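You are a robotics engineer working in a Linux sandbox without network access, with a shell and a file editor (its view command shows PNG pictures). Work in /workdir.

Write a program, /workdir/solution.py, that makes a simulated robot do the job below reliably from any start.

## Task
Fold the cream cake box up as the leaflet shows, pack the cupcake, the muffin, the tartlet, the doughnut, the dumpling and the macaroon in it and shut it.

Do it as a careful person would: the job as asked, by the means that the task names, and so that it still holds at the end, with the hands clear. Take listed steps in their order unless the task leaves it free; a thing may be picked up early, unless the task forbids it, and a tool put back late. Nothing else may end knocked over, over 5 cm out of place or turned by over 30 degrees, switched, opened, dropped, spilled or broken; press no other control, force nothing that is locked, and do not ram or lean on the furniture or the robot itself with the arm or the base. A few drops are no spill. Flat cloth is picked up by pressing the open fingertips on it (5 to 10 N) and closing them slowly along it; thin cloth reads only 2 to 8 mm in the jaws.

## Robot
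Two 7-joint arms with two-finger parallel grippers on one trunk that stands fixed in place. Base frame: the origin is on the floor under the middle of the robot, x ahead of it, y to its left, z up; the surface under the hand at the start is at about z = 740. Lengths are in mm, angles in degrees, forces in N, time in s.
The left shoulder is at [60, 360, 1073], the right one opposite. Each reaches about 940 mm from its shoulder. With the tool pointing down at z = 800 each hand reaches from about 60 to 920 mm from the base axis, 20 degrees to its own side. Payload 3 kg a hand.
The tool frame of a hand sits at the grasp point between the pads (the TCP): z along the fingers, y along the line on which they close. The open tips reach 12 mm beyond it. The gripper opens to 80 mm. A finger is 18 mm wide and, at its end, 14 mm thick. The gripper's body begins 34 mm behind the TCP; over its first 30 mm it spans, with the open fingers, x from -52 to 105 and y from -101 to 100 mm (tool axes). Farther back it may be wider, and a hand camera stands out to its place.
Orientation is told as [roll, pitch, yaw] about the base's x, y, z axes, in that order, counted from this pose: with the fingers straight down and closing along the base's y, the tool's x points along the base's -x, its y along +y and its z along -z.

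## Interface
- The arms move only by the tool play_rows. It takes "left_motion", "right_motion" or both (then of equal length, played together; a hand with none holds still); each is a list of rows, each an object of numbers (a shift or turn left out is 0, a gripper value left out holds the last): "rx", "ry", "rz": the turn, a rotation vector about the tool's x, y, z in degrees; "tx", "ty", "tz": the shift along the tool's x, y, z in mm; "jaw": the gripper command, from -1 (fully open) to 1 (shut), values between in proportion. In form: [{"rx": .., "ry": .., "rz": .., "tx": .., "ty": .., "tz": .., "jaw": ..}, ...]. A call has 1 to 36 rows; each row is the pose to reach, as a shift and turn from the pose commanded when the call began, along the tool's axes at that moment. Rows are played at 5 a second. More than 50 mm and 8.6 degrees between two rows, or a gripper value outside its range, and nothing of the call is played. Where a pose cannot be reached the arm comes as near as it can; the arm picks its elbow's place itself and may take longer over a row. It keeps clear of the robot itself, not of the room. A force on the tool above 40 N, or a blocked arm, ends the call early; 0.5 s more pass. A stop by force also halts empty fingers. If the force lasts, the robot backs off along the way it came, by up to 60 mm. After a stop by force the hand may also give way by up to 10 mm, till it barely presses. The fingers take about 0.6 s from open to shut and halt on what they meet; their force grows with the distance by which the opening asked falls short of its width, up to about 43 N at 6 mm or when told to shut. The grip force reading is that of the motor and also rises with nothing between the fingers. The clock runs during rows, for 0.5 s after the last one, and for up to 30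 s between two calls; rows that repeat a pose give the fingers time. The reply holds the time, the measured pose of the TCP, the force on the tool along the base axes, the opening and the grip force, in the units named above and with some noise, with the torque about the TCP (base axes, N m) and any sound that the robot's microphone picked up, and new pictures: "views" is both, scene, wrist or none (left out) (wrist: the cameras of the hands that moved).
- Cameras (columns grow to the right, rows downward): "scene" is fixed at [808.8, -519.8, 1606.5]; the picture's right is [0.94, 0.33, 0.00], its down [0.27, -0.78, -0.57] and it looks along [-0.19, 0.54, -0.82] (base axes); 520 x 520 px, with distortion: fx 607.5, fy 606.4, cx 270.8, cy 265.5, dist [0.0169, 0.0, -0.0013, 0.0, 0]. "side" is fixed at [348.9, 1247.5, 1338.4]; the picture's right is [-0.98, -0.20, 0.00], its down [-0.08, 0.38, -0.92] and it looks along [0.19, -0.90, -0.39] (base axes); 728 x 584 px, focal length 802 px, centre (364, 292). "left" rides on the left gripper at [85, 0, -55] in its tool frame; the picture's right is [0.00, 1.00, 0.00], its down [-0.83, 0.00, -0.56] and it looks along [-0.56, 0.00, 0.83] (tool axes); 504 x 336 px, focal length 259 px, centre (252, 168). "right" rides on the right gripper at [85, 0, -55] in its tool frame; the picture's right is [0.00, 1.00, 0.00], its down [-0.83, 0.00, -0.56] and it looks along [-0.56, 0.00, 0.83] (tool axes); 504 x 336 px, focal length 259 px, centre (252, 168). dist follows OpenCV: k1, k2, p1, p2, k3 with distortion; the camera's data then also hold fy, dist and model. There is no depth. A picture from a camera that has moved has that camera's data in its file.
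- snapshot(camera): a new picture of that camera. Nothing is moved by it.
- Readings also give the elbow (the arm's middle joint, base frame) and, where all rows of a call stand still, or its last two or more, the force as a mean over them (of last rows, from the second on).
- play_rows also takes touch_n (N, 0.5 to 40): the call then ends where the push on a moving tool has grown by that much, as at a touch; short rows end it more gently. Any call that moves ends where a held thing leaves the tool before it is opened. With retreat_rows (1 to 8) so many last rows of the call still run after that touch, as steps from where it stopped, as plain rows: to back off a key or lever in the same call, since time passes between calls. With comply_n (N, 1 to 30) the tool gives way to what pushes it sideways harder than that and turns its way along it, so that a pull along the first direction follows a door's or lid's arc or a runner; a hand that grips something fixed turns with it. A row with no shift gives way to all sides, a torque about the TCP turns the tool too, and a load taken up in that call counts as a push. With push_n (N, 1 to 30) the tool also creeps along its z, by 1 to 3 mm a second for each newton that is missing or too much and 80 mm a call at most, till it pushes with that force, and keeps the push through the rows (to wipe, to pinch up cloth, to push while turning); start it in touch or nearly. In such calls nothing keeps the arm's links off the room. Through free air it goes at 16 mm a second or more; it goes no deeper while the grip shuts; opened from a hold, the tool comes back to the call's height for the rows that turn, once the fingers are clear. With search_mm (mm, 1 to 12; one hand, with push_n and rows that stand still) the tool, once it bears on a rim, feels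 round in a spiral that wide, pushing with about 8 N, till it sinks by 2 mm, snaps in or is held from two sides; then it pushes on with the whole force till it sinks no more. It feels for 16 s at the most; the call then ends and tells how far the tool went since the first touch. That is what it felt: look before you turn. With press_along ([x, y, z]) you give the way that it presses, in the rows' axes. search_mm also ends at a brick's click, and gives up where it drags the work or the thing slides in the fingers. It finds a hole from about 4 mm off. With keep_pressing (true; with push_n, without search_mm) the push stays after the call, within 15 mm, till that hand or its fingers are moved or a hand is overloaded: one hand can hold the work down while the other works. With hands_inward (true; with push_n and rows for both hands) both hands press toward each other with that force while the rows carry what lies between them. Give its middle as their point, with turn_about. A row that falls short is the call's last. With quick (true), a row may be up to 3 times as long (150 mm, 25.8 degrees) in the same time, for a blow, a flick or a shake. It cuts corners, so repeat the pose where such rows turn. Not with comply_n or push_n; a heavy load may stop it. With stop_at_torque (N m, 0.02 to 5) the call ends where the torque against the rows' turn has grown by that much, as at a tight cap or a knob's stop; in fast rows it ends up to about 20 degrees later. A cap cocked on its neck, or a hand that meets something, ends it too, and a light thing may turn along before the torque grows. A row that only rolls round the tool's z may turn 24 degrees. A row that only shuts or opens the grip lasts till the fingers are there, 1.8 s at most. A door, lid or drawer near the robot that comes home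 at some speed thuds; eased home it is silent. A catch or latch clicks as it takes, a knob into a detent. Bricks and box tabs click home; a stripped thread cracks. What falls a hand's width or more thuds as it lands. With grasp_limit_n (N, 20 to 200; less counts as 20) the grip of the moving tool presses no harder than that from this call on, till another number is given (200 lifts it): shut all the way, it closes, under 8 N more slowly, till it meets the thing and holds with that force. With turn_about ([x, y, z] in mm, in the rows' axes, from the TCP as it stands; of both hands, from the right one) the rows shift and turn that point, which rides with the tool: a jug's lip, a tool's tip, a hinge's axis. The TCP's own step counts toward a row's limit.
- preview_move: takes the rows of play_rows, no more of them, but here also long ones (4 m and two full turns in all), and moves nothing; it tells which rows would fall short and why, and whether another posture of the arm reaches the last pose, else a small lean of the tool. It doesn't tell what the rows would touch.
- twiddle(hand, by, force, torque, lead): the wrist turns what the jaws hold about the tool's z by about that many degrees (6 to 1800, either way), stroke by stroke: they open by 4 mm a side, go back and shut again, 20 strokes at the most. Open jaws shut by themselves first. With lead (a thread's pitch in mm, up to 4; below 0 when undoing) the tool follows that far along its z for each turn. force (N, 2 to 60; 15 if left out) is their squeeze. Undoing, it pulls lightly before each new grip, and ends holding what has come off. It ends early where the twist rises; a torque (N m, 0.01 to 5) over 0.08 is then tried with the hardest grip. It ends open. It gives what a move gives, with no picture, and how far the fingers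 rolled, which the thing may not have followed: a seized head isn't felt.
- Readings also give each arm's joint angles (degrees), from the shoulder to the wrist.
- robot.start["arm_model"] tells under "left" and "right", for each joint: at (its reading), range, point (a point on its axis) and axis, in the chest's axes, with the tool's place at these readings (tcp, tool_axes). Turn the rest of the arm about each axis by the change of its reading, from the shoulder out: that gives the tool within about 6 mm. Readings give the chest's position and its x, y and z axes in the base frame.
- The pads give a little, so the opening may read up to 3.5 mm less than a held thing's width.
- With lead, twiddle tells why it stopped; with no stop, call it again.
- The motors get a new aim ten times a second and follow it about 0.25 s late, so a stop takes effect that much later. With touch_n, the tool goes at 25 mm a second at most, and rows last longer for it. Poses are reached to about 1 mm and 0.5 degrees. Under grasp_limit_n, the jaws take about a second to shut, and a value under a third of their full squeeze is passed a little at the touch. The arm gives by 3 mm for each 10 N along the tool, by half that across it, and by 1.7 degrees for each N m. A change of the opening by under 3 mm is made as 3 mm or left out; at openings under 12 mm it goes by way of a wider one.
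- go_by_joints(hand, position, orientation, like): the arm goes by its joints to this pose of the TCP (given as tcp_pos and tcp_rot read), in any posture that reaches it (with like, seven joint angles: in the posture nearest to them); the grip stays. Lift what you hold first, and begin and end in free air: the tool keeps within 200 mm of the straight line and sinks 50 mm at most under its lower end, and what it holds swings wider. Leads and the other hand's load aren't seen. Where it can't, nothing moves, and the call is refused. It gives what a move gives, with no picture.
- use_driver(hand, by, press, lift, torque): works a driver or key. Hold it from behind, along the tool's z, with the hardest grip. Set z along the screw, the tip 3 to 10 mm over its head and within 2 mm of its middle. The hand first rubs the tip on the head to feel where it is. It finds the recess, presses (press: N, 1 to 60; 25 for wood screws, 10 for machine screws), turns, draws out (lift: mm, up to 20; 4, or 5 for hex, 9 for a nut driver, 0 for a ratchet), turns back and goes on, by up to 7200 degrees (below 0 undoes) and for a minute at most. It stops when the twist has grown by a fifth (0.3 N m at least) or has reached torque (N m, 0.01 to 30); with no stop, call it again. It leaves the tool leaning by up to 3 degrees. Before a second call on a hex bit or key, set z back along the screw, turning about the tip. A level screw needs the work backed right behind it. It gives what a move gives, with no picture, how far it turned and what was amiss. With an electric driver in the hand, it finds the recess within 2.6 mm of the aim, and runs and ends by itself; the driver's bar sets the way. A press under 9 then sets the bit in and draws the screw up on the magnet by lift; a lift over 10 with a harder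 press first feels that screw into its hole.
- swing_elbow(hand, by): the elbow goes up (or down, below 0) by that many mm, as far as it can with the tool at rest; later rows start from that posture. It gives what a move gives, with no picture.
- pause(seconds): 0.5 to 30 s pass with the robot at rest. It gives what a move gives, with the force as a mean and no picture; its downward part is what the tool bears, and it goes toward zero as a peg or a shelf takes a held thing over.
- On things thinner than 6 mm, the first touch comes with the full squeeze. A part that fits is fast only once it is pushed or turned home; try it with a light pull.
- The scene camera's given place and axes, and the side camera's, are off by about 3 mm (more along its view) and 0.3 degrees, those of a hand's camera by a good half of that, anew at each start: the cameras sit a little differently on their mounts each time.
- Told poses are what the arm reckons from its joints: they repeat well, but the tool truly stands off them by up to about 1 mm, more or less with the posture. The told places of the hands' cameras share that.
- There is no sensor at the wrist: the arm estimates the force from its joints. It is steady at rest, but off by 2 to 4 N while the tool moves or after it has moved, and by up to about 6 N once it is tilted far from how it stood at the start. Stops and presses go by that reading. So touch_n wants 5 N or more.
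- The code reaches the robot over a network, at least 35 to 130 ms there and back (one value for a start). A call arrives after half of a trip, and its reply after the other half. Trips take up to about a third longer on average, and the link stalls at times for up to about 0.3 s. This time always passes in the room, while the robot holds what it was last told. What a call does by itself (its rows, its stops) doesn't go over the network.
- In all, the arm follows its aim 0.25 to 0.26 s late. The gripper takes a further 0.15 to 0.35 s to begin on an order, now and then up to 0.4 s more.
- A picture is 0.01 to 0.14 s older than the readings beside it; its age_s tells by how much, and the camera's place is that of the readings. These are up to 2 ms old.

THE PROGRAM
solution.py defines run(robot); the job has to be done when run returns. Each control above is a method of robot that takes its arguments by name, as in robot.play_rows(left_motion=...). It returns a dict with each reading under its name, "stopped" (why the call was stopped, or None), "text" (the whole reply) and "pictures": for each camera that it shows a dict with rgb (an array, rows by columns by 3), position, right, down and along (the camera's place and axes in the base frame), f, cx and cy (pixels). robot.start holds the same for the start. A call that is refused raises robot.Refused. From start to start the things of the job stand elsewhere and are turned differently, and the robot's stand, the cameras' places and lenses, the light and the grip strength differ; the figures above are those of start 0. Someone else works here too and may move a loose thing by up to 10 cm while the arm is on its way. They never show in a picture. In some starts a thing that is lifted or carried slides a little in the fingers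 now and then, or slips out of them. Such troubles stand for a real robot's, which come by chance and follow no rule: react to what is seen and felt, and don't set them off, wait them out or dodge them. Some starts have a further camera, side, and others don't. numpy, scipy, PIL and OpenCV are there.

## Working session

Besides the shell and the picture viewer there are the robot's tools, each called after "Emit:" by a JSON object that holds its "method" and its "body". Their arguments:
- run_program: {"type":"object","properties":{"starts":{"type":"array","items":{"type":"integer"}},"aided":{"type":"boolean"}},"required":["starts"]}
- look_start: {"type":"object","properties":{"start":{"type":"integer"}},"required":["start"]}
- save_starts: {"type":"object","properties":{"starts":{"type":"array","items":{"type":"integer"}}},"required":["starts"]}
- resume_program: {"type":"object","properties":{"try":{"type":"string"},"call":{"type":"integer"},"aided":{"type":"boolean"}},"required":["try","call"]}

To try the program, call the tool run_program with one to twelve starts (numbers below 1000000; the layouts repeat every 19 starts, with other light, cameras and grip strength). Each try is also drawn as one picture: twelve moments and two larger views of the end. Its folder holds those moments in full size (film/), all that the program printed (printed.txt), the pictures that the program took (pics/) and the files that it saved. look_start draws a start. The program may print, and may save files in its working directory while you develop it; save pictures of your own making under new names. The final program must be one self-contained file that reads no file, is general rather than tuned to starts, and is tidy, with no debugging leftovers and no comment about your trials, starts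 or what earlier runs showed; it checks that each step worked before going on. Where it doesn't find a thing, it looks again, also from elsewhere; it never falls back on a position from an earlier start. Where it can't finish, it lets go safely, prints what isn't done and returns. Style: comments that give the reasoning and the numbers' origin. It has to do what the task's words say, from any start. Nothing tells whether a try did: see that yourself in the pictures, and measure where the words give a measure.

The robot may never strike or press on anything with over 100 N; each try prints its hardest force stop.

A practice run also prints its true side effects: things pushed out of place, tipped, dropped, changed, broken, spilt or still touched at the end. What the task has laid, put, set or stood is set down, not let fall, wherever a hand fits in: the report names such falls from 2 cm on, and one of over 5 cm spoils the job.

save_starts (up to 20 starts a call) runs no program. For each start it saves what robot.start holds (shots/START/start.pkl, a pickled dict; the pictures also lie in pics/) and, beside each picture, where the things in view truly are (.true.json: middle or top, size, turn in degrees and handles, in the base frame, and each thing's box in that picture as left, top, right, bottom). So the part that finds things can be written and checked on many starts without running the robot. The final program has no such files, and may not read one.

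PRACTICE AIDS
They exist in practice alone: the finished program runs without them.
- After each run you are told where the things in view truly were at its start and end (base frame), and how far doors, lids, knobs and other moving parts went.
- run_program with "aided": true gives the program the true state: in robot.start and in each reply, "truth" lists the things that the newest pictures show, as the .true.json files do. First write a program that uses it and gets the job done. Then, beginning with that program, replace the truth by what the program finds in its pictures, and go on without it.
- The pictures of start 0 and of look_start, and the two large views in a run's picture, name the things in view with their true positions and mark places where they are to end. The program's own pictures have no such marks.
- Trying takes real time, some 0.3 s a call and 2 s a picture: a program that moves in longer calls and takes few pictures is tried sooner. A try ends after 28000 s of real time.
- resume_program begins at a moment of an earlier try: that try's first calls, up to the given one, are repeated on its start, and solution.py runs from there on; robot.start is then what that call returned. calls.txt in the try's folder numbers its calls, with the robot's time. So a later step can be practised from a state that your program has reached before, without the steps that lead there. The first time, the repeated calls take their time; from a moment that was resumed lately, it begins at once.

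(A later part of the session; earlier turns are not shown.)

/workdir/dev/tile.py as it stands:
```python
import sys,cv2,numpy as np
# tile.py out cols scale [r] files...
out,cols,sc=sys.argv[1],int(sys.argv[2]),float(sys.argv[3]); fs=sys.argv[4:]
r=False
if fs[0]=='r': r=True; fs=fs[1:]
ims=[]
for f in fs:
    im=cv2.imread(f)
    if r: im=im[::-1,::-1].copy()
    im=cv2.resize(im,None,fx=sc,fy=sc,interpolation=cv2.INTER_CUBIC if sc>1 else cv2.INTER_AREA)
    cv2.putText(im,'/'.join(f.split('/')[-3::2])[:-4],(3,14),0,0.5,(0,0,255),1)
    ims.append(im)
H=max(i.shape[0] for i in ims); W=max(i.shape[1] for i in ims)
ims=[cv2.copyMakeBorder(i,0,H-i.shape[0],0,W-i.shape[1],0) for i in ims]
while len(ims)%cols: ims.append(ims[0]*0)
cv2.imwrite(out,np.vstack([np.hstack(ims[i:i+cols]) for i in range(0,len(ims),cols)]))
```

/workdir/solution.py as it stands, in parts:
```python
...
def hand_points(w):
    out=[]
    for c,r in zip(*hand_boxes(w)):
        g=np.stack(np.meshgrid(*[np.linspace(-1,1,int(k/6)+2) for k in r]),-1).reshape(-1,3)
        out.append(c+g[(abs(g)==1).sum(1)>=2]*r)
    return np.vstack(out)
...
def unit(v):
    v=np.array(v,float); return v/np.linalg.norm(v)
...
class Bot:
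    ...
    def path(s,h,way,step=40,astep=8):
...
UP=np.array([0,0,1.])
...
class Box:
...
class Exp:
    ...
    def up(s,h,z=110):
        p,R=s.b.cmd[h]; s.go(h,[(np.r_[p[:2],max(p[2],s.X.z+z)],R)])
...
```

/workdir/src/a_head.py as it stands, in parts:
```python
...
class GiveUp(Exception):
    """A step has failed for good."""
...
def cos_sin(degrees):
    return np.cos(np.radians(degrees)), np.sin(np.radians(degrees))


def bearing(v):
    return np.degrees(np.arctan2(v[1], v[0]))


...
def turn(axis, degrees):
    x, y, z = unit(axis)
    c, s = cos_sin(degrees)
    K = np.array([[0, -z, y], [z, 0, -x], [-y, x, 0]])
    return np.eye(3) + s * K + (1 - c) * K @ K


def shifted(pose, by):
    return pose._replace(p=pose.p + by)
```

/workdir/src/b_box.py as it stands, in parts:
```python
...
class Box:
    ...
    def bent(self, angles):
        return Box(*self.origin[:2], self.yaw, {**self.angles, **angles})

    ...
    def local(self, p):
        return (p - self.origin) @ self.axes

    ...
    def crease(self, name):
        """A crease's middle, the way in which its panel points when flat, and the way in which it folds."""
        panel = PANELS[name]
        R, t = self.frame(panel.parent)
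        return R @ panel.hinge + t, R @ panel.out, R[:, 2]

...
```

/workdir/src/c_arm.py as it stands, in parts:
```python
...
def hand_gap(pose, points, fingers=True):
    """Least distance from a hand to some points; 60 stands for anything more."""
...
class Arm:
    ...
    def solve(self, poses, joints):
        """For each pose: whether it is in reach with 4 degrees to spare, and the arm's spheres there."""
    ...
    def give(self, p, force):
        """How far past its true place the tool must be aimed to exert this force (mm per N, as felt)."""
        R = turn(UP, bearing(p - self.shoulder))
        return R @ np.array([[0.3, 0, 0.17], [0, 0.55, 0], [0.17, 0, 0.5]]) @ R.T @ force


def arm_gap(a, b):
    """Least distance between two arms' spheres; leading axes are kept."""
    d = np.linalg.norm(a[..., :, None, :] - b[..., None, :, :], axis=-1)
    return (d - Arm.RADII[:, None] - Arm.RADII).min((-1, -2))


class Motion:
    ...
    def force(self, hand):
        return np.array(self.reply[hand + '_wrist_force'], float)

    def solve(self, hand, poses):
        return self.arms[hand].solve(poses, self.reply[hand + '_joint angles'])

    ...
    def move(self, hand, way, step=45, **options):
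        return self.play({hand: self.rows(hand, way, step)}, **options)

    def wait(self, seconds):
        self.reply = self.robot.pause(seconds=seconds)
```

```bash
cd /workdir && cat > src/e_plan.py <<'EOF'

# ---------------------------------------------------------------------------- keeping clear
Option = namedtuple('Option', 'hand poses cost how')    # one way to do a stroke; it begins at poses[0]
ARM_ROOM = 45          # under about 40 mm between their spheres the robot holds the arms back
HAND_ROOM = 14
THING_ROOM = 6


def upright(yaw, pitch=0):
    """The tool with level jaws; a pitch above 0 raises its camera."""
    return turn(UP, yaw) @ DOWNWARD @ turn([0, 1, 0], pitch)


def tip_at(point, R, opening, across=0.0):
    """The pose that puts the lowest edge of the fingertips at a point, `across` from their middle."""
    x = -HALF_FINGER * np.sign(np.round(R[2, 0], 2))
    return Pose(point - R @ [x, across, TIP], R, opening)


def at_height(pose, z):
    return shifted(pose, UP * (z - pose.p[2]))


class Planner(Motion):
    """Chooses among poses, and finds ways to them, so that nothing is touched but the work."""

    def __init__(self, robot):
        super().__init__(robot)
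        self.box = None
        self.things = np.zeros((0, 3))      # points on whatever else stands on the table

    def standing(self, boxes=None):
        rim = np.vstack([box.rim() for box in boxes or [self.box]])
        return rim[rim[:, 2] > TABLE + 7]

    def in_reach(self, options):
        """The options that are in reach, and their arms' spheres."""
        kept, spheres = [], []
        for hand in HANDS:
            own = [option for option in options if option.hand == hand]
            if own:
                ok, arm = self.solve(hand, [pose for option in own for pose in option.poses])
                ok = ok.reshape(len(own), -1).all(1)
                kept += [option for option, good in zip(own, ok) if good]
                spheres += list(arm.reshape(len(own), -1, *arm.shape[1:])[ok])
        return kept, spheres

    def clear_of_things(self, options):
        kept = []
        for option in options:
            gap = min(hand_gap(pose, self.things) for pose in option.poses)
            if gap > THING_ROOM:
                kept.append(option._replace(cost=option.cost + max(0, 20 - gap) / 5))
        return kept

    def pair(self, strokes, holds, pair_cost, walls):
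        """The cheapest stroke and hold that get along with each other, or None."""
        strokes, stroke_arms = self.in_reach(self.clear_of_things(strokes))
        holds, hold_arms = self.in_reach(holds)
        ranked = []
        for i, stroke in enumerate(strokes):
            others = [j for j, hold in enumerate(holds) if hold.hand != stroke.hand]
            if not others:
                continue
            gaps = arm_gap(stroke_arms[i][None], np.array([hold_arms[j] for j in others])).min(1)
            ranked += [(stroke.cost + holds[j].cost + pair_cost(stroke, holds[j]) + max(0, 80 - gap) / 12, i, j)
                       for j, gap in zip(others, gaps) if gap > ARM_ROOM]
        skins, best = {}, (np.inf, None)
        for cost, i, j in sorted(ranked):
            if cost >= best[0]:
                break
            if j not in skins:
                pose = holds[j].poses[0]
                free = hand_gap(pose, walls) > THING_ROOM and hand_gap(pose, self.things) > HAND_ROOM
                skins[j] = hand_points(pose) if free else None
            if skins[j] is not None:
                gap = min(hand_gap(pose, skins[j]) for pose in strokes[i].poses)
                cost += max(0, 30 - gap) / 8
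                if gap > HAND_ROOM and cost < best[0]:
                    best = cost, (strokes[i], holds[j])
        return best[1]

    def margins(self, hand, poses):
        """For each pose, by how much it has more room than it needs."""
        other = self.pose(OTHER[hand])
        ok, arm = self.solve(hand, poses)
        room = arm_gap(arm, self.solve(OTHER[hand], [other])[1]) - ARM_ROOM
        skin, things = hand_points(other), np.vstack([self.things, self.standing()])
        for i, pose in enumerate(poses):
            room[i] = min(room[i], hand_gap(pose, skin) - HAND_ROOM, hand_gap(pose, things) - THING_ROOM)
        return np.where(ok, room, -100)

    def route(self, hand, goal):
        """Rows to a pose: straight if there is room, else over the top or round the arm's own side."""
        start = self.aim[hand]
        best = -np.inf, None
        for side, rise in sorted(product((0, 0.3, 0.6, 1), (0, 50, 110, 190)), key=lambda k: 400 * k[0] + k[1]):
            z = max(start.p[2], goal.p[2]) + rise
            a, b = at_height(start, z), at_height(goal, z)
            home = self.home(hand).p
            way = [a] + [at_height(shifted(x, side * (home - x.p)), z) for x in (a, b)] + [b, goal]
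            way = [x for x, before in zip(way, [start] + way) if np.any(x.p != before.p) or x.R is not before.R]
            rows = self.rows(hand, way or [goal], 45)
            room = self.margins(hand, [start] + rows)
            if room[1:].min() > best[0]:
                best = room[1:].min(), rows
            if best[0] >= min(15, room[0] - 1, room[-1] - 1):
                break
        return best

    def home(self, hand):
        """A place to wait, ahead of the arm's own shoulder and higher than the open lid."""
        x, y, _ = self.arms[hand].shoulder
        return Pose(np.array([x + 370, 1.15 * y, TABLE + 280]), DOWNWARD, self.aim[hand].w)

    def travel(self, hand, goal, make_room=True):
        room, rows = self.route(hand, goal)
        if room < 0 and make_room:
            self.park(OTHER[hand])
            room, rows = self.route(hand, goal)
        if room < -6:
            raise GiveUp(f'there is no free way for the {hand} hand')
        if not self.play({hand: rows}):
            raise GiveUp(f'the {hand} hand was stopped on its way')

    def park(self, hand, like=None):
        home = self.home(hand)
        like = like or self.aim[hand]
        arm = self.arms[hand]
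        yaw = arm.yaw(like) - bearing(like.p - arm.shoulder) + bearing(home.p - arm.shoulder)
        self.travel(hand, home._replace(R=upright(0.85 * yaw)), make_room=False)

EOF
cat > src/f_fold.py <<'EOF'

# ---------------------------------------------------------------------------- folding
HOVER = 62             # fingertips this high pass over the walls
PRESS = 25             # N with which one hand pins the card while the other folds
BITE = 15              # N on a card's edge; the pad's friction then lifts it against a fresh crease
SPAN = 76              # opening at which one pad works an edge while the other finger rests behind the crease


def overbend(rest):
    """Creases keep 63 % of the bend beyond their first 7 degrees, if it is held for some seconds."""
    return rest / 0.63 + 7.4


class Edge:
    """Poses for one pad at the free edge of a panel whose crease lies on the table."""

    def __init__(self, box, name, length, along, flip, pitch):
        middle, self.out, _ = box.crease(name)
        self.hinge = middle + along * np.cross(UP, self.out)
        self.length, self.flip, self.pitch = length, flip, pitch

    def ray(self, angle):
        c, s = cos_sin(angle)
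        return c * self.out + s * UP

    def pad(self, point, roll=0.0, opening=SPAN):
        y, z = self.flip * self.ray(roll), self.ray(roll - 90)
        R = np.column_stack([np.cross(y, z), y, z]) @ turn([0, 1, 0], self.pitch)
        return tip_at(point, R, opening, self.flip * opening / 2)

    def at(self, r, z, roll=0.0, opening=SPAN):
        """The pad's lower edge r outside the crease and z over the table."""
        return self.pad(self.hinge + r * self.out + (z - CARD / 2) * UP, roll, opening)

    def riding(self, angle):
        """The roll that keeps the other finger down on the card while the edge is up by that angle."""
        height = self.length * cos_sin(angle)[1] - CARD
        return np.clip(np.degrees(height / (SPAN + FINGER)), -2, 12 if self.length < SPAN else 0)

    def push(self, angle, reach=None):
        """The pad behind the panel: under its edge while it rises, on its outer face beyond upright."""
        c, s = cos_sin(angle)
        if angle <= 90:
            return self.at(self.length * c - np.interp(angle, (30, 70), (5, 0)), max(self.length * s - 10, 5))
        r = reach or self.length - 9
        return self.at(r * c + CARD / 2 * s, r * s + CARD / 2 * (1 - c))


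class Folder(Planner):
    def __init__(self, robot):
        super().__init__(robot)
        self.holder = None

    def holds(self, moving):
        """Ways to pin the card with both fingertips on panels that lie flat and stay so."""
        box, rows = self.box, [-52, -18, 18, 52]
        if 'back wall' not in moving and abs(box.angles['back wall']) < 10:
            rows += [100, 145, 190, 235]
        options = []
        for hand, u, v, yaw, pitch in product(HANDS, (-75, -42, 0, 42, 75), rows, range(0, 360, 30), (-17, 0, 20, 35)):
            pose = tip_at(box.point(u, v, CARD), upright(box.yaw + yaw, pitch), 60)
            if abs(u) + 44 * abs(cos_sin(yaw)[1]) < 95:
                options.append(Option(hand, [pose], 1 + abs(pitch) / 40, (u, v)))
        if self.holder:
            options.append(self.holder._replace(cost=0))
        return options

    def let_go(self):
        if self.holder:
            hand, self.holder = self.holder.hand, None
            here = self.pose(hand)._replace(w=self.aim[hand].w)
            self.play({hand: self.rows(hand, [here], 5) + [shifted(here, UP * z) for z in (4, 25, HOVER)]})

    def pin(self, hold, then):
        """Sets the holding hand down; the other one keeps out of the way, ready for the pose `then`."""
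        if self.holder and hold.poses is self.holder.poses:
            return
        self.let_go()
        hand, pose = hold.hand, hold.poses[0]
        above = shifted(pose, UP * HOVER)
        if self.margins(hand, [above, pose]).min() < 5:
            self.park(OTHER[hand], then)
        self.travel(hand, above)
        sink = self.arms[hand].give(pose.p, -PRESS * UP)
        self.play({hand: [shifted(pose, UP * z) for z in (25, 6, 3)]
                   + [shifted(pose, sink * k) for k in np.linspace(0, 1, 7)]})
        self.holder = hold

    def set_up(self, strokes, moving, pair_cost):
        """Pins the card and brings the other hand to the start of the best stroke."""
        boxes = [self.box.bent({name: self.box.angles[name] + k * (angle - self.box.angles[name])
                                for name, angle in moving.items()}) for k in (0, 0.5, 0.75, 1)]
        choice = self.pair(strokes, self.holds(moving), pair_cost, self.standing(boxes))
        if choice is None:
            raise GiveUp('the hands find no room at the ' + next(iter(moving)))
        stroke, hold = choice
        self.pin(hold, stroke.poses[0])
        self.travel(stroke.hand, stroke.poses[0], make_room=False)
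        return stroke

    def set_up_edge(self, name, length, places, peak, moving=None):
        strokes = []
        for hand, along, flip, pitch in product(HANDS, places, (1, -1), (-15, -7, 0, 10, 20)):
            edge = Edge(self.box, name, length, along, flip, pitch)
            poses = [edge.at(length + 5, HOVER), edge.at(length + 5, 0),
                     edge.pad(edge.hinge + (length - 6) * edge.ray(45), edge.riding(45)), edge.push(peak)]
            strokes.append(Option(hand, poses, abs(pitch) / 15, (length, along, flip, pitch)))
        middle, out, _ = self.box.crease(name)

        def pair_cost(stroke, hold):
            # Off the line of the push the card would swivel; far from the crease it would tip up.
            offset = hold.poses[0].p - middle
            return (abs(offset @ np.cross(UP, out) - stroke.how[1]) / 45) ** 2 + abs(offset @ out) / 120

        stroke = self.set_up(strokes, moving or {name: peak}, pair_cost)
        return stroke.hand, stroke.how

    def lift_edge(self, hand, edge):
        """Presses a pad against the edge of a flat panel and takes it up, past the crease's yield."""
        arm, length = self.arms[hand], edge.length
        roll = edge.riding(0)
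        self.move(hand, [edge.at(length + 5, 6, roll)], 30)
        self.move(hand, [edge.at(length + 5, -1.5, roll)], 1.5)
        # The table, or the other finger on the card, has stopped the hand: that height is the true one.
        ground = self.pose(hand).p[2] - edge.at(length, 0, roll).p[2] + 0.2

        def pressed(angle, force, depth):
            pose = edge.pad(edge.hinge + (length - depth) * edge.ray(angle) + (ground - CARD / 2) * UP, edge.riding(angle))
            return shifted(pose, arm.give(pose.p, force))

        depth = 1.5
        self.move(hand, [edge.at(length + 3, ground, roll), edge.at(length + 1, ground, roll),
                         pressed(0, -BITE * edge.out, depth)], 1.5)
        depth = (edge.at(length, 0, roll).p - self.pose(hand).p) @ edge.out
        self.play({hand: [pressed(a, 4 * edge.ray(a + 90) - f * BITE * edge.ray(a), depth)
                          for a, f in ((4, 1), (11, 1.1), (19, 1.1), (27, 1), (35, 0.9), (42, 0.7), (48, 0.5))]})
        self.see(hand)
        self.move(hand, [edge.at(length - 2, 0.65 * length), edge.at(length + 7, 0.5 * length)], 7)

    def raise_panel(self, hand, name, how, peak):
        """Gets a flat panel up by its edge, then pushes it on to that angle from behind."""
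        for _ in range(4):
            self.see(hand)
            edge = Edge(self.box, name, *how)
            if self.box.angles[name] > 12:
                break
            self.lift_edge(hand, edge)
        else:
            raise GiveUp(f'the {name} does not come up')
        start = self.box.angles[name]
        self.move(hand, [shifted(edge.push(start), 12 * edge.out)], 20)
        self.move(hand, [edge.push(a) for a in np.linspace(start, peak, 12)], 9)
        return edge

    def fold_up(self, name, places, peak):
        hand, how = self.set_up_edge(name, PANELS[name].length, places, peak)
        edge = self.raise_panel(hand, name, how, peak)
        self.see(hand)
        self.wait(5)
        self.move(hand, [edge.push(a) for a in np.linspace(peak, 100, 4)[1:]] + [edge.at(20, 35), edge.at(20, HOVER)], 12)
        self.see(hand)

    def ear_pose(self, name, R, angle, clear=0.0):
        """Shut fingertips against an ear's outer face, halfway up the wall and 34 mm from its crease."""
        middle, out, inward = self.box.crease(name)
        c, s = cos_sin(angle)
        inward = unit(inward * [1, 1, 0])
        ray, face = c * out + s * inward, s * out - c * inward
        half = abs(face @ R[:, :2]) @ [HALF_FINGER, FINGER]
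        point = middle + 34 * ray + (half + CARD / 2 + clear) * face
        return Pose(point - TIP * R[:, 2], R, 0)

    def fold_ear(self, name):
        peak = overbend(82)
        strokes = []
        for hand, yaw, pitch in product(HANDS, range(0, 360, 45), (-12, 0, 15)):
            R = upright(self.box.yaw + yaw, pitch)
            start = self.ear_pose(name, R, 0, 14)
            poses = [at_height(start, TABLE + HOVER + TIP), start, self.ear_pose(name, R, 70), self.ear_pose(name, R, peak)]
            strokes.append(Option(hand, poses, abs(pitch) / 15 + self.effort(hand, start), R))
        stroke = self.set_up(strokes, {name: peak}, lambda a, b: np.linalg.norm(a.poses[1].p - b.poses[0].p) / 300)
        hand, R = stroke.hand, stroke.how
        self.see(hand)
        self.move(hand, [self.ear_pose(name, R, 0, 14)], 20)
        self.move(hand, [self.ear_pose(name, R, a) for a in np.linspace(0, peak, 12)], 14)
        back = self.ear_pose(name, R, 70, 4)
        way = [self.ear_pose(name, R, 105), back, at_height(back, TABLE + HOVER + TIP)]
        self.see(hand)
        self.wait(4)
        self.move(hand, way, 20)
        self.see(hand)

    def effort(self, hand, pose):
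        arm = self.arms[hand]
        return abs(arm.yaw(pose) - arm.yaw(self.aim[hand])) / 200 + np.linalg.norm(pose.p - self.aim[hand].p) / 500

EOF
cat > dev/harness.py <<'EOF'

# ---- dev harness
import pickle, time
np.set_printoptions(suppress=True, linewidth=200, precision=1)
def truth_list(r):
    t=r.get('truth'); return t if isinstance(t,list) else t['things']
class Dev(Folder):
    quiet=False
    def __init__(s,robot):
        if 'arm_model' not in robot.start: robot.start['arm_model']=STATE['arm_model']
        super().__init__(robot); s.marks=[]; s.food={}; s.t0=time.time()
        if STATE:
            s.aim={h:Pose(*p) for h,p in STATE['aim'].items()}; s.box=Box(*STATE['box']); s.food=STATE['food']; s.mkthings()
            h=STATE['holder']; s.holder=h and Option(h[0],[Pose(*h[1])],0,h[2])
    def mkthings(s):
        a=np.radians(np.arange(0,360,20))
        s.things=np.vstack([np.c_[c[0]+23*np.cos(a),c[1]+23*np.sin(a),a*0+z] for c in s.food.values() for z in(752,770)]+[np.zeros((0,3))])
    def mark(s,name):
        h=s.holder
        s.marks.append(dict(name=name,t=s.reply['time_s'],aim={k:tuple(v) for k,v in s.aim.items()},box=(*s.box.origin[:2],s.box.yaw,s.box.angles),food=s.food,holder=h and (h.hand,tuple(h.poses[0]),h.how),arm_model=s.robot.start['arm_model']))
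        pickle.dump(s.marks,open('marks.pkl','wb')); print('#',name,s.reply['time_s'],'real',round(time.time()-s.t0))
    def see(s,cam='scene',quiet=False):
        L=truth_list(s.robot.snapshot(camera=cam))
        T={t['name'][15:]:t for t in L if t['name'].startswith('cream')}
        for t in L:
            if t['name'] in('cupcake','muffin','tartlet','doughnut','dumpling','macaroon'): s.food[t['name']]=t['centre']
        s.mkthings()
        A=dict(s.box.angles) if s.box else dict.fromkeys(PANELS,0.0)
        new={k:v['now'] for k,v in T.items() if 'now' in v}; ch={k:v for k,v in new.items() if abs(v-A[k])>0.5}; A.update(new)
        if '' in T: s.box=Box(*T['']['centre'][:2],T['']['yaw'],A)
        else: s.box=s.box.bent(A)
        print('   SEE',cam,ch,[T['']['centre'],T['']['yaw'],T['']['tilt']] if '' in T else None,len(T))
        s.T=T; return T
    def play(s,rows,**k):
        ok=super().play(rows,**k)
        for h in rows:
            p=s.pose(h); F=s.force(h)
            if not s.quiet and (np.linalg.norm(F)>4.5 or not ok): print(' ',h[0],s.reply['time_s'],s.box.local(p.p),'e',(p.p-rows[h][-1].p)@s.box.axes,'F',F@s.box.axes,'w',p.w,'| oF',s.force(OTHER[h])@s.box.axes)
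        ex=[l for l in s.reply['text'].split('\n') if l and not l.startswith(('time_s','left_','right_','chest','stops so','left joints','right joints'))]
        if ex: print('  TXT',str(ex)[:260])
        return ok
    def pair(s,*a):
        t=time.time(); c=super().pair(*a)
        if c:
            d=lambda o:(o.hand,round(s.arms[o.hand].yaw(o.poses[0])-s.box.yaw),round(np.degrees(np.arcsin(o.poses[0].R[2,0]))))
            print('  PAIR',d(c[0]),c[0].how if isinstance(c[0].how,tuple) else '','hold',d(c[1]),c[1].how,round(time.time()-t,1),'s')
        return c
EOF
cat > dev/mk.py <<'EOF'
# mk.py experiment [run_folder mark]  -> builds solution.py (dev version); prints call number for resume
import sys,glob,pickle,base64,os
src=''.join(open(f).read() for f in sorted(glob.glob('/workdir/src/[a-y]_*.py')))
st=None
if len(sys.argv)>2:
    d=glob.glob(f'/workdir/runs/{sys.argv[2]}*')[0]
    st=[m for m in pickle.load(open(d+'/marks.pkl','rb')) if m['name']==sys.argv[3]][-1]
    n=[l.split()[0] for l in open(d+'/calls.txt') if l.split()[0].isdigit() and float(l.split()[1])<=st['t']+0.051 and 'snapshot' not in l]
    print('resume',os.path.basename(d),'call',n[-1])
s='\nimport pickle,base64\nSTATE=pickle.loads(base64.b64decode(%r))\n'%base64.b64encode(pickle.dumps(st))
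open('/workdir/solution.py','w').write(src+s+open('/workdir/dev/harness.py').read()+open(f'/workdir/dev/{sys.argv[1]}.py').read())
EOF
cat > dev/x1.py <<'EOF'
def run(robot):
    d=Dev(robot); d.see()
    for s in('right','left'):
        d.fold_up(s+' side',(-50,-25,0,25,50),136); d.mark(s+' side')
    for e in('left front','right front','right back','left back'):
        d.fold_ear(e+' ear'); d.mark(e)
EOF
cat > dev/dry.py <<'EOF'
import sys,json,pickle,numpy as np,os
G={}; exec(open('/workdir/solution.py').read(),G); Rot=G['Rotation']; D=G['DOWNWARD']
class Fake:
    def __init__(s,n):
        s.start=pickle.load(open(f'/workdir/shots/{n}/start.pkl','rb')); s.r=dict(s.start)
        s.r['truth']=json.load(open(f'/workdir/shots/{n}/pics/000_scene.true.json'))['things']; s.r['text']=''; s.r['stopped']=None
        for t in s.r['truth']: t.pop('now',0)
    def snapshot(s,**k): return s.r
    def pause(s,**k): s.r['time_s']+=k['seconds']; return s.r
    def play_rows(s,**k):
        for h in('left','right'):
            if h+'_motion' not in k: continue
            p=np.array(s.r[h+'_tcp_pos']); R=Rot.from_euler('xyz',s.r[h+'_tcp_rot'],degrees=True).as_matrix()@D; P0,S0=p,R
            for w in k[h+'_motion']:
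                P=p+R@[w['tx'],w['ty'],w['tz']]; S=R@Rot.from_rotvec([w['rx'],w['ry'],w['rz']],degrees=True).as_matrix()
                assert np.linalg.norm(P-P0)<50 and np.degrees(Rot.from_matrix(S0.T@S).magnitude())<8.6,(P-P0,np.degrees(Rot.from_matrix(S0.T@S).magnitude()))
                P0,S0=P,S; s.r[h+'_grip_width']=40*(1-w['jaw'])
            s.r[h+'_tcp_pos']=P; s.r[h+'_tcp_rot']=Rot.from_matrix(S@D).as_euler('xyz',degrees=True); n=len(k[h+'_motion'])
        s.r['time_s']=round(s.r['time_s']+0.6+n/5,1)
        return s.r
Dev=G['Dev']
def wrap(name,after):
    f=getattr(Dev,name)
    def g(s,*a,**k):
        r=f(s,*a,**k); after(s,*a); return r
    setattr(Dev,name,g)
rp=Dev.raise_panel
def raise_panel(s,hand,name,*a): s.cur=name; return rp(s,hand,name,*a)
Dev.raise_panel=raise_panel
wrap('lift_edge',lambda s,*a:s.box.angles.update({s.cur:20}))
wrap('fold_up',lambda s,n,*a:s.box.angles.update({n:80}))
wrap('fold_ear',lambda s,n,*a:s.box.angles.update({n:82}))
import builtins
G['print']=lambda *a,**k: builtins.print(*a) if not str(a[0]).startswith('   SEE') else None
os.chdir('/tmp')
for n in sys.argv[1:]:
    print('=====',n)
    try: G['run'](Fake(int(n)))
    except G['GiveUp'] as e: print('GIVEUP',e)
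EOF
python3 dev/mk.py x1 && time python3 dev/dry.py 0
```

```text
===== 0
  PAIR ('left', -90, 0) (42, 50, 1, 0) hold ('right', 90, -17) (-42, -52) 3.9 s
# right side 34.6 real 5
  PAIR ('right', 90, -15) (42, 0, 1, -15) hold ('left', 90, 35) (42, 100) 3.0 s
# left side 74.4 real 8
  PAIR ('right', 90, 0)  hold ('left', 90, 35) (42, 100) 2.3 s
# left front 85.4 real 11
  PAIR ('right', 90, 0)  hold ('left', 90, 35) (42, 100) 2.1 s
# right front 96.6 real 13
  PAIR ('left', 0, 15)  hold ('right', 180, 35) (-75, 235) 1.1 s
# right back 124.4 real 15
  PAIR ('right', 180, 0)  hold ('left', 30, 35) (42, 235) 2.1 s
GIVEUP there is no free way for the right hand
real	0m18.134s
user	0m16.956s
sys	0m1.214s
```

```bash
cd /workdir && python3 - <<'EOF'
import re
p='src/e_plan.py'; s=open(p).read()
s=s.replace("""                kept += [option for option, good in zip(own, ok) if good]
""","""                kept += [option._replace(cost=option.cost + self.effort(hand, option.poses[0]))
                         for option, good in zip(own, ok) if good]
""")
s=s.replace("""    def in_reach(self""","""    def effort(self, hand, pose):
        arm = self.arms[hand]
        return abs(arm.yaw(pose) - arm.yaw(self.aim[hand])) / 200 + np.linalg.norm(pose.p - self.aim[hand].p) / 600

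    def in_reach(self""")
s=s.replace("""            ranked += [(stroke.cost + holds[j].cost + pair_cost(stroke, holds[j]) + max(0, 80 - gap) / 12, i, j)
                       for j, gap in zip(others, gaps) if gap > ARM_ROOM]""","""            ranked += [(stroke.cost + holds[j].cost + pair_cost(stroke, holds[j]) + crossing(stroke, holds[j])
                        + max(0, 80 - gap) / 12, i, j) for j, gap in zip(others, gaps) if gap > ARM_ROOM]""")
s=s.replace("""class Planner(Motion)""","""def crossing(a, b):
    \"\"\"A cost for hands that pass over to each other's side, where they bar each other's way.\"\"\"
    left, right = (a, b) if a.hand == 'left' else (b, a)
    return max(0, right.poses[0].p[1] - left.poses[0].p[1] + 20) / 25


class Planner(Motion)""")
open(p,'w').write(s)
p='src/f_fold.py'; s=open(p).read()
s=s[:s.index("    def effort")].rstrip()+"\n\n"
s=s.replace(" + self.effort(hand, start)","")
open(p,'w').write(s)
EOF
python3 dev/mk.py x1 && time python3 dev/dry.py 0 4 3
```

```text
===== 0
  PAIR ('left', -90, 0) (42, 50, 1, 0) hold ('right', 90, -17) (-42, -52) 3.8 s
# right side 34.6 real 5
  PAIR ('right', 90, -15) (42, 0, 1, -15) hold ('left', 90, 35) (42, 100) 3.2 s
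# left side 74.4 real 9
  PAIR ('right', 90, 0)  hold ('left', 90, 35) (42, 100) 2.4 s
# left front 85.4 real 11
  PAIR ('right', 90, 0)  hold ('left', 90, 35) (42, 100) 2.3 s
# right front 96.6 real 14
  PAIR ('left', 0, 15)  hold ('right', 180, 35) (-75, 235) 1.4 s
# right back 124.4 real 16
  PAIR ('right', 180, 0)  hold ('left', 30, 35) (42, 235) 2.3 s
GIVEUP there is no free way for the right hand
===== 4
  PAIR ('right', 90, -15) (42, -50, -1, -15) hold ('left', -60, -17) (-42, 52) 2.5 s
# right side 31.0 real 3
  PAIR ('right', 90, -15) (42, 0, 1, -15) hold ('left', 90, 35) (42, 100) 2.9 s
# left side 69.2 real 6
  PAIR ('right', 90, 0)  hold ('left', 90, 35) (42, 100) 2.2 s
# left front 80.2 real 8
  PAIR ('right', 90, 0)  hold ('left', 90, 35) (42, 100) 2.0 s
# right front 91.4 real 11
  PAIR ('left', -180, -12)  hold ('right', 210, 35) (-42, 190) 1.2 s
# right back 122.2 real 13
  PAIR ('right', 225, 15)  hold ('left', -180, -17) (42, 235) 1.9 s
GIVEUP there is no free way for the right hand
===== 3
  PAIR ('left', 90, 20) (42, 50, -1, 20) hold ('right', 270, 35) (-42, -52) 1.1 s
GIVEUP there is no free way for the right hand
real	0m36.922s
user	0m35.158s
sys	0m1.927s
```

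```bash
cd /workdir && cat > /tmp/dbg.py <<'EOF'
import sys; sys.argv=['x']
exec(open('/workdir/dev/dry.py').read())
globals().update({k:v for k,v in G.items() if k not in('wrap','print')})
d=Dev(Fake(0)); d.see()
d.box.angles.update({'left side':80,'right side':80,'left front ear':82,'right front ear':82})
W=d.standing(); print(W[:,2].max())
for u,v in((0,-18),(0,0),(-42,-18)):
  for yaw in(90,60,120,0):
    print(u,v,yaw,[round(hand_gap(tip_at(d.box.point(u,v,CARD),upright(d.box.yaw+yaw,p),60),W),1) for p in(-17,0,20,35)])
EOF
python3 /tmp/dbg.py
```

```text
787.1031777317595
0 -18 90 [np.float64(5.0), np.float64(7.4), np.float64(4.3), np.float64(4.3)]
0 -18 60 [np.float64(-1.4), np.float64(1.7), np.float64(4.7), np.float64(-1.6)]
0 -18 120 [np.float64(-1.4), np.float64(1.7), np.float64(4.7), np.float64(-1.6)]
0 -18 0 [np.float64(-10.3), np.float64(19.0), np.float64(17.9), np.float64(3.3)]
0 0 90 [np.float64(4.4), np.float64(7.4), np.float64(4.3), np.float64(4.3)]
0 0 60 [np.float64(-6.5), np.float64(9.4), np.float64(5.4), np.float64(-1.2)]
0 0 120 [np.float64(-6.5), np.float64(9.4), np.float64(5.4), np.float64(-1.2)]
0 0 0 [np.float64(-10.3), np.float64(19.0), np.float64(17.9), np.float64(3.4)]
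-42 -18 90 [np.float64(-0.0), np.float64(6.0), np.float64(-0.0), np.float64(-5.6)]
-42 -18 60 [np.float64(-0.8), np.float64(6.0), np.float64(0.9), np.float64(-4.4)]
-42 -18 120 [np.float64(-1.3), np.float64(5.0), np.float64(-0.5), np.float64(-6.7)]
-42 -18 0 [np.float64(-3.3), np.float64(2.7), np.float64(7.7), np.float64(11.6)]
```

```bash
cd /workdir && sed -i 's/free = hand_gap(pose, walls) > THING_ROOM/free = hand_gap(pose, walls) > 3/' src/e_plan.py && python3 dev/mk.py x1 && time python3 dev/dry.py 0
```

```text
===== 0
  PAIR ('left', -90, 0) (42, 50, 1, 0) hold ('right', 90, -17) (-42, -52) 3.9 s
# right side 34.6 real 5
  PAIR ('right', 90, -15) (42, 0, 1, -15) hold ('left', 90, 35) (42, 100) 3.2 s
# left side 74.4 real 9
  PAIR ('right', 90, 0)  hold ('left', 90, 35) (42, 100) 2.3 s
# left front 85.4 real 11
  PAIR ('right', 90, 0)  hold ('left', 90, 35) (42, 100) 2.2 s
# right front 96.6 real 14
  PAIR ('left', -135, -12)  hold ('right', 180, 35) (0, -18) 1.4 s
# right back 124.8 real 15
  PAIR ('right', 180, 0)  hold ('left', 30, 35) (42, 235) 2.3 s
# left back 146.6 real 18
real	0m18.124s
user	0m17.200s
sys	0m1.096s
```

Emit:
{"method": "run_program", "body": {"starts": [0], "aided": true}}

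```text
start 0: the program crashed; ended at 109 s after 66 calls; force stops 0; side effects: order box is still touched; picture: runs/030_start0/film.png
truly, at the start (base frame, mm): cream cake box middle [572.0, 117.0, 741.0], turned 1.0 degrees; cupcake middle [590.0, -228.0, 754.0], turned -3.0 degrees; cream cake box inside top [572.0, 119.0, 743.0], turned 1.0 degrees; muffin middle [720.0, -254.0, 755.0], turned -153.0 degrees; tartlet middle [611.0, -96.0, 752.0], turned 5.0 degrees; doughnut middle [448.0, -168.0, 754.0], turned 89.0 degrees; dumpling middle [528.0, -154.0, 755.0], turned -11.0 degrees; macaroon middle [733.0, -76.0, 755.0], turned 81.0 degrees; cream cake box left side middle [452.0, 115.0, 741.0], turned to 0.0 degrees (shut 90.0, open 0.0); cream cake box back wall middle [570.0, 215.0, 741.0], turned to -0.0 degrees (shut 90.0, open 0.0); cream cake box left back ear middle [450.0, 212.0, 741.0], turned to 0.0 degrees (shut 90.0, open 0.0); cream cake box front wall middle [574.0, 19.0, 741.0], turned to -0.0 degrees (shut 90.0, open 0.0); cream cake box left front ear middle [454.0, 14.0, 741.0], turned to -0.0 degrees (shut 90.0, open 0.0); cream cake box lid middle [569.0, 308.0, 741.0], turned to 0.0 degrees (shut 90.0, open 0.0); cream cake box left lid wing middle [458.0, 309.0, 741.0], turned to 0.0 degrees (shut 90.0, open 0.0); cream cake box wall top middle [575.0, -6.0, 741.0], turned to -0.0 degrees (shut 90.0, open 0.0)
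truly, at the end (base frame, mm): cream cake box middle [579.0, 111.0, 741.0], turned -4.0 degrees; cupcake middle [590.0, -228.0, 754.0], turned -3.0 degrees; cream cake box inside top [579.0, 113.0, 743.0], turned -4.0 degrees; muffin middle [720.0, -254.0, 755.0], turned -153.0 degrees; tartlet middle [611.0, -96.0, 752.0], turned 5.0 degrees; doughnut middle [448.0, -168.0, 754.0], turned 89.0 degrees; dumpling middle [528.0, -154.0, 755.0], turned -11.0 degrees; macaroon middle [733.0, -76.0, 755.0], turned 81.0 degrees; cream cake box left side middle [458.0, 120.0, 742.0], turned to 1.1 degrees (shut 90.0, open 0.0); cream cake box front wall middle [572.0, 13.0, 742.0], turned to 0.1 degrees (shut 90.0, open 0.0); cream cake box left back ear middle [466.0, 218.0, 742.0], turned to 0.0 degrees (shut 90.0, open 0.0); cream cake box wall top middle [570.0, -11.0, 742.0], turned to -0.0 degrees (shut 90.0, open 0.0); cream cake box inner wall middle [568.0, -36.0, 742.0], turned to -0.0 degrees (shut 90.0, open 0.0); cream cake box right side middle [682.0, 104.0, 763.0], turned to 76.6 degrees (shut 90.0, open 0.0); cream cake box right front ear middle [675.0, 4.0, 762.0], turned to 0.0 degrees (shut 90.0, open 0.0); cream cake box left front ear middle [451.0, 20.0, 742.0], turned to 0.0 degrees (shut 90.0, open 0.0)
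truly, parts that move: cream cake box left side turns from 90 (shut) to 0 (open) degrees: 0 at the start, 0 to 2.7 on the way, 1.1 at the end; cream cake box back wall turns from 90 (shut) to 0 (open) degrees: -0 at the start, -0 to -0 on the way, 0 at the end; cream cake box left back ear turns from 90 (shut) to 0 (open) degrees: 0 at the start, 0 to 0 on the way, 0 at the end; cream cake box front wall turns from 90 (shut) to 0 (open) degrees: -0 at the start, -0 to 0.1 on the way, 0.1 at the end; cream cake box left front ear turns from 90 (shut) to 0 (open) degrees: -0 at the start, -0 to -0 on the way, 0 at the end; cream cake box lid turns from 90 (shut) to 0 (open) degrees: 0 at the start, 0 to 0 on the way, 0 at the end; cream cake box left lid wing turns from 90 (shut) to 0 (open) degrees: 0 at the start, 0 to 0 on the way, 0 at the end; cream cake box wall top turns from 90 (shut) to 0 (open) degrees: -0 at the start, -0 to -0 on the way, -0 at the end
e [3.2 2.4 2.9] F [10.2  5.1  6.4] w 77.1 | oF [-5.9 -2.5 25.7]
   SEE left {'right side': 48.4} [[566.0, 118.0, 741.0], 3.0, 0] 10
   SEE left {'right side': 20.4} [[566.0, 117.0, 741.0], 3.0, 0] 10
  l 49.1 [39.  50.1 39.5] e [0.7 0.1 2.2] F [4.  2.  1.9] w 76.5 | oF [-5.5 -2.2 25.4]
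   SEE left {'right side': 132.1} [[566.0, 118.0, 741.0], 3.0, 0] 10
   SEE left {'right side': 76.8} [[566.0, 118.0, 741.0], 3.0, 0] 10
# right side 57.1 real 99
  PAIR ('left', -90, -15) (42, -50, -1, -15) hold ('right', 120, -17) (0, -52) 3.5 s
  r 70.2 [ -2.9 -48.4  16.1] e [ 2.9  2.  11.8] F [ 0.5  1.3 23.7] w 60.2 | oF [-0.3  1.1  1.2]
   SEE left {} [[566.0, 118.0, 741.0], 3.0, 0] 10
  l 76.3 [-108.6   45.    15.8] e [-0.1  0.4  2.3] F [-1.9  0.9  4.6] w 75.8 | oF [ 0.4  1.3 24. ]
  l 79.0 [-100.    46.2   17.8] e [-3.5 -0.1 -0.4] F [-8.3  3.1  0.6] w 76.8 | oF [ 0.6 -0.  23.3]
   SEE left {'left side': 0.8} [[570.0, 116.0, 741.0], 1.0, 0] 10
   SEE left {} [[570.0, 116.0, 741.0], 1.0, 0] 10
  l 84.9 [-108.    44.2   15.8] e [ 0.4 -0.5  2.3] F [-1.1  2.1  4.5] w 75.8 | oF [ 0.7 -0.9 23.6]
  l 87.7 [-100.1   46.6   17.4] e [-3.4  0.4 -0.9] F [-7.3  1.4 -0.3] w 76.8 | oF [ 2.4 -0.8 23.1]
   SEE left {} [[574.0, 114.0, 741.0], -1.0, 0] 10
   SEE left {} [[574.0, 114.0, 741.0], -1.0, 0] 10
  l 93.7 [-108.4   44.4   15.9] e [ 0.1 -0.2  2.4] F [0.5 1.5 4.7] w 75.8 | oF [ 2.3 -2.  23. ]
  l 96.5 [-99.9  46.5  18.1] e [-3.1  0.4 -0.3] F [-8.9  2.2  1.9] w 76.8 | oF [ 3.6 -1.6 22.3]
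   SEE left {} [[577.0, 112.0, 741.0], -3.0, 0] 10
   SEE left {} [[577.0, 112.0, 741.0], -3.0, 0] 10
  l 102.4 [-108.5   44.7   15.8] e [-0.   0.   2.3] F [-0.7  1.4  6.5] w 75.8 | oF [ 3.8 -1.3 22.1]
  l 105.1 [-100.7   44.2   18.3] e [-3.7 -1.8 -0.1] F [-7.5  1.2  0.9] w 76.8 | oF [ 4.3 -1.4 22.1]
   SEE left {'left side': 1.1} [[579.0, 111.0, 741.0], -4.0, 0] 10
Traceback (most recent call last):
  File "solution.py", line 704, in run
    d.fold_up(s+' side',(-50,-25,0,25,50),136); d.mark(s+' side')
    ~~~~~~~~~^^^^^^^^^^^^^^^^^^^^^^^^^^^^^^^^^
  File "solution.py", line 615, in fold_up
    edge = self.raise_panel(hand, name, how, peak)
  File "solution.py", line 607, in raise_panel
    raise GiveUp(f'the {name} does not come up')
<run_path>.GiveUp: the left side does not come up
```

```bash
cd /workdir && head -24 runs/030_start0/printed.txt; python3 dev/tile.py dev/a.png 3 1 runs/030_start0/film/0[3459]*.png runs/030_start0/film/10*.png
```

```text
   SEE scene {} [[572.0, 117.0, 741.0], 1.0, 0] 10
  PAIR ('left', -90, 0) (42, 50, 1, 0) hold ('right', 90, -17) (-42, -52) 3.9 s
  r 13.9 [-42.  -47.7  16.2] e [ 3.2  2.3 11.9] F [ 3.   2.3 22.7] w 59.8 | oF [-0.1  2.9  1.2]
   SEE left {} [[572.0, 117.0, 741.0], 1.0, 0] 10
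  l 24.2 [101.1  50.2  14.9] e [4.1 1.4 2.8] F [7.4 5.5 1.9] w 76.8 | oF [-0.5  0.1 23.7]
   SEE left {'right side': 1.2} [[568.0, 117.0, 741.0], 2.0, 0] 10
   SEE left {} [[568.0, 117.0, 741.0], 2.0, 0] 10
  l 33.0 [102.2  51.2  14.5] e [5.3 2.3 2.7] F [14.6  4.2 -0.1] w 77.4 | oF [-4.1 -1.6 24.9]
   SEE left {'right side': 1.9} [[567.0, 117.0, 741.0], 3.0, 0] 10
   SEE left {} [[567.0, 117.0, 741.0], 3.0, 0] 10
  l 38.9 [108.3  49.9  14.2] e [-0.1 -0.1  2.5] F [1.5 1.9 4.1] w 76.2 | oF [-4.1 -1.7 24.6]
  l 41.6 [102.3  51.2  15.3] e [5.4 2.4 3.3] F [13.6  3.4  1. ] w 77.8 | oF [-5.5 -2.1 25.4]
  l 43.6 [86.8 51.9 35.7] e [3.2 2.4 2.9] F [10.2  5.1  6.4] w 77.1 | oF [-5.9 -2.5 25.7]
   SEE left {'right side': 48.4} [[566.0, 118.0, 741.0], 3.0, 0] 10
   SEE left {'right side': 20.4} [[566.0, 117.0, 741.0], 3.0, 0] 10
  l 49.1 [39.  50.1 39.5] e [0.7 0.1 2.2] F [4.  2.  1.9] w 76.5 | oF [-5.5 -2.2 25.4]
   SEE left {'right side': 132.1} [[566.0, 118.0, 741.0], 3.0, 0] 10
   SEE left {'right side': 76.8} [[566.0, 118.0, 741.0], 3.0, 0] 10
# right side 57.1 real 99
  PAIR ('left', -90, -15) (42, -50, -1, -15) hold ('right', 120, -17) (0, -52) 3.5 s
  r 70.2 [ -2.9 -48.4  16.1] e [ 2.9  2.  11.8] F [ 0.5  1.3 23.7] w 60.2 | oF [-0.3  1.1  1.2]
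   SEE left {} [[566.0, 118.0, 741.0], 3.0, 0] 10
  l 76.3 [-108.6   45.    15.8] e [-0.1  0.4  2.3] F [-1.9  0.9  4.6] w 75.8 | oF [ 0.4  1.3 24. ]
  l 79.0 [-100.    46.2   17.8] e [-3.5 -0.1 -0.4] F [-8.3  3.1  0.6] w 76.8 | oF [ 0.6 -0.  23.3]
```

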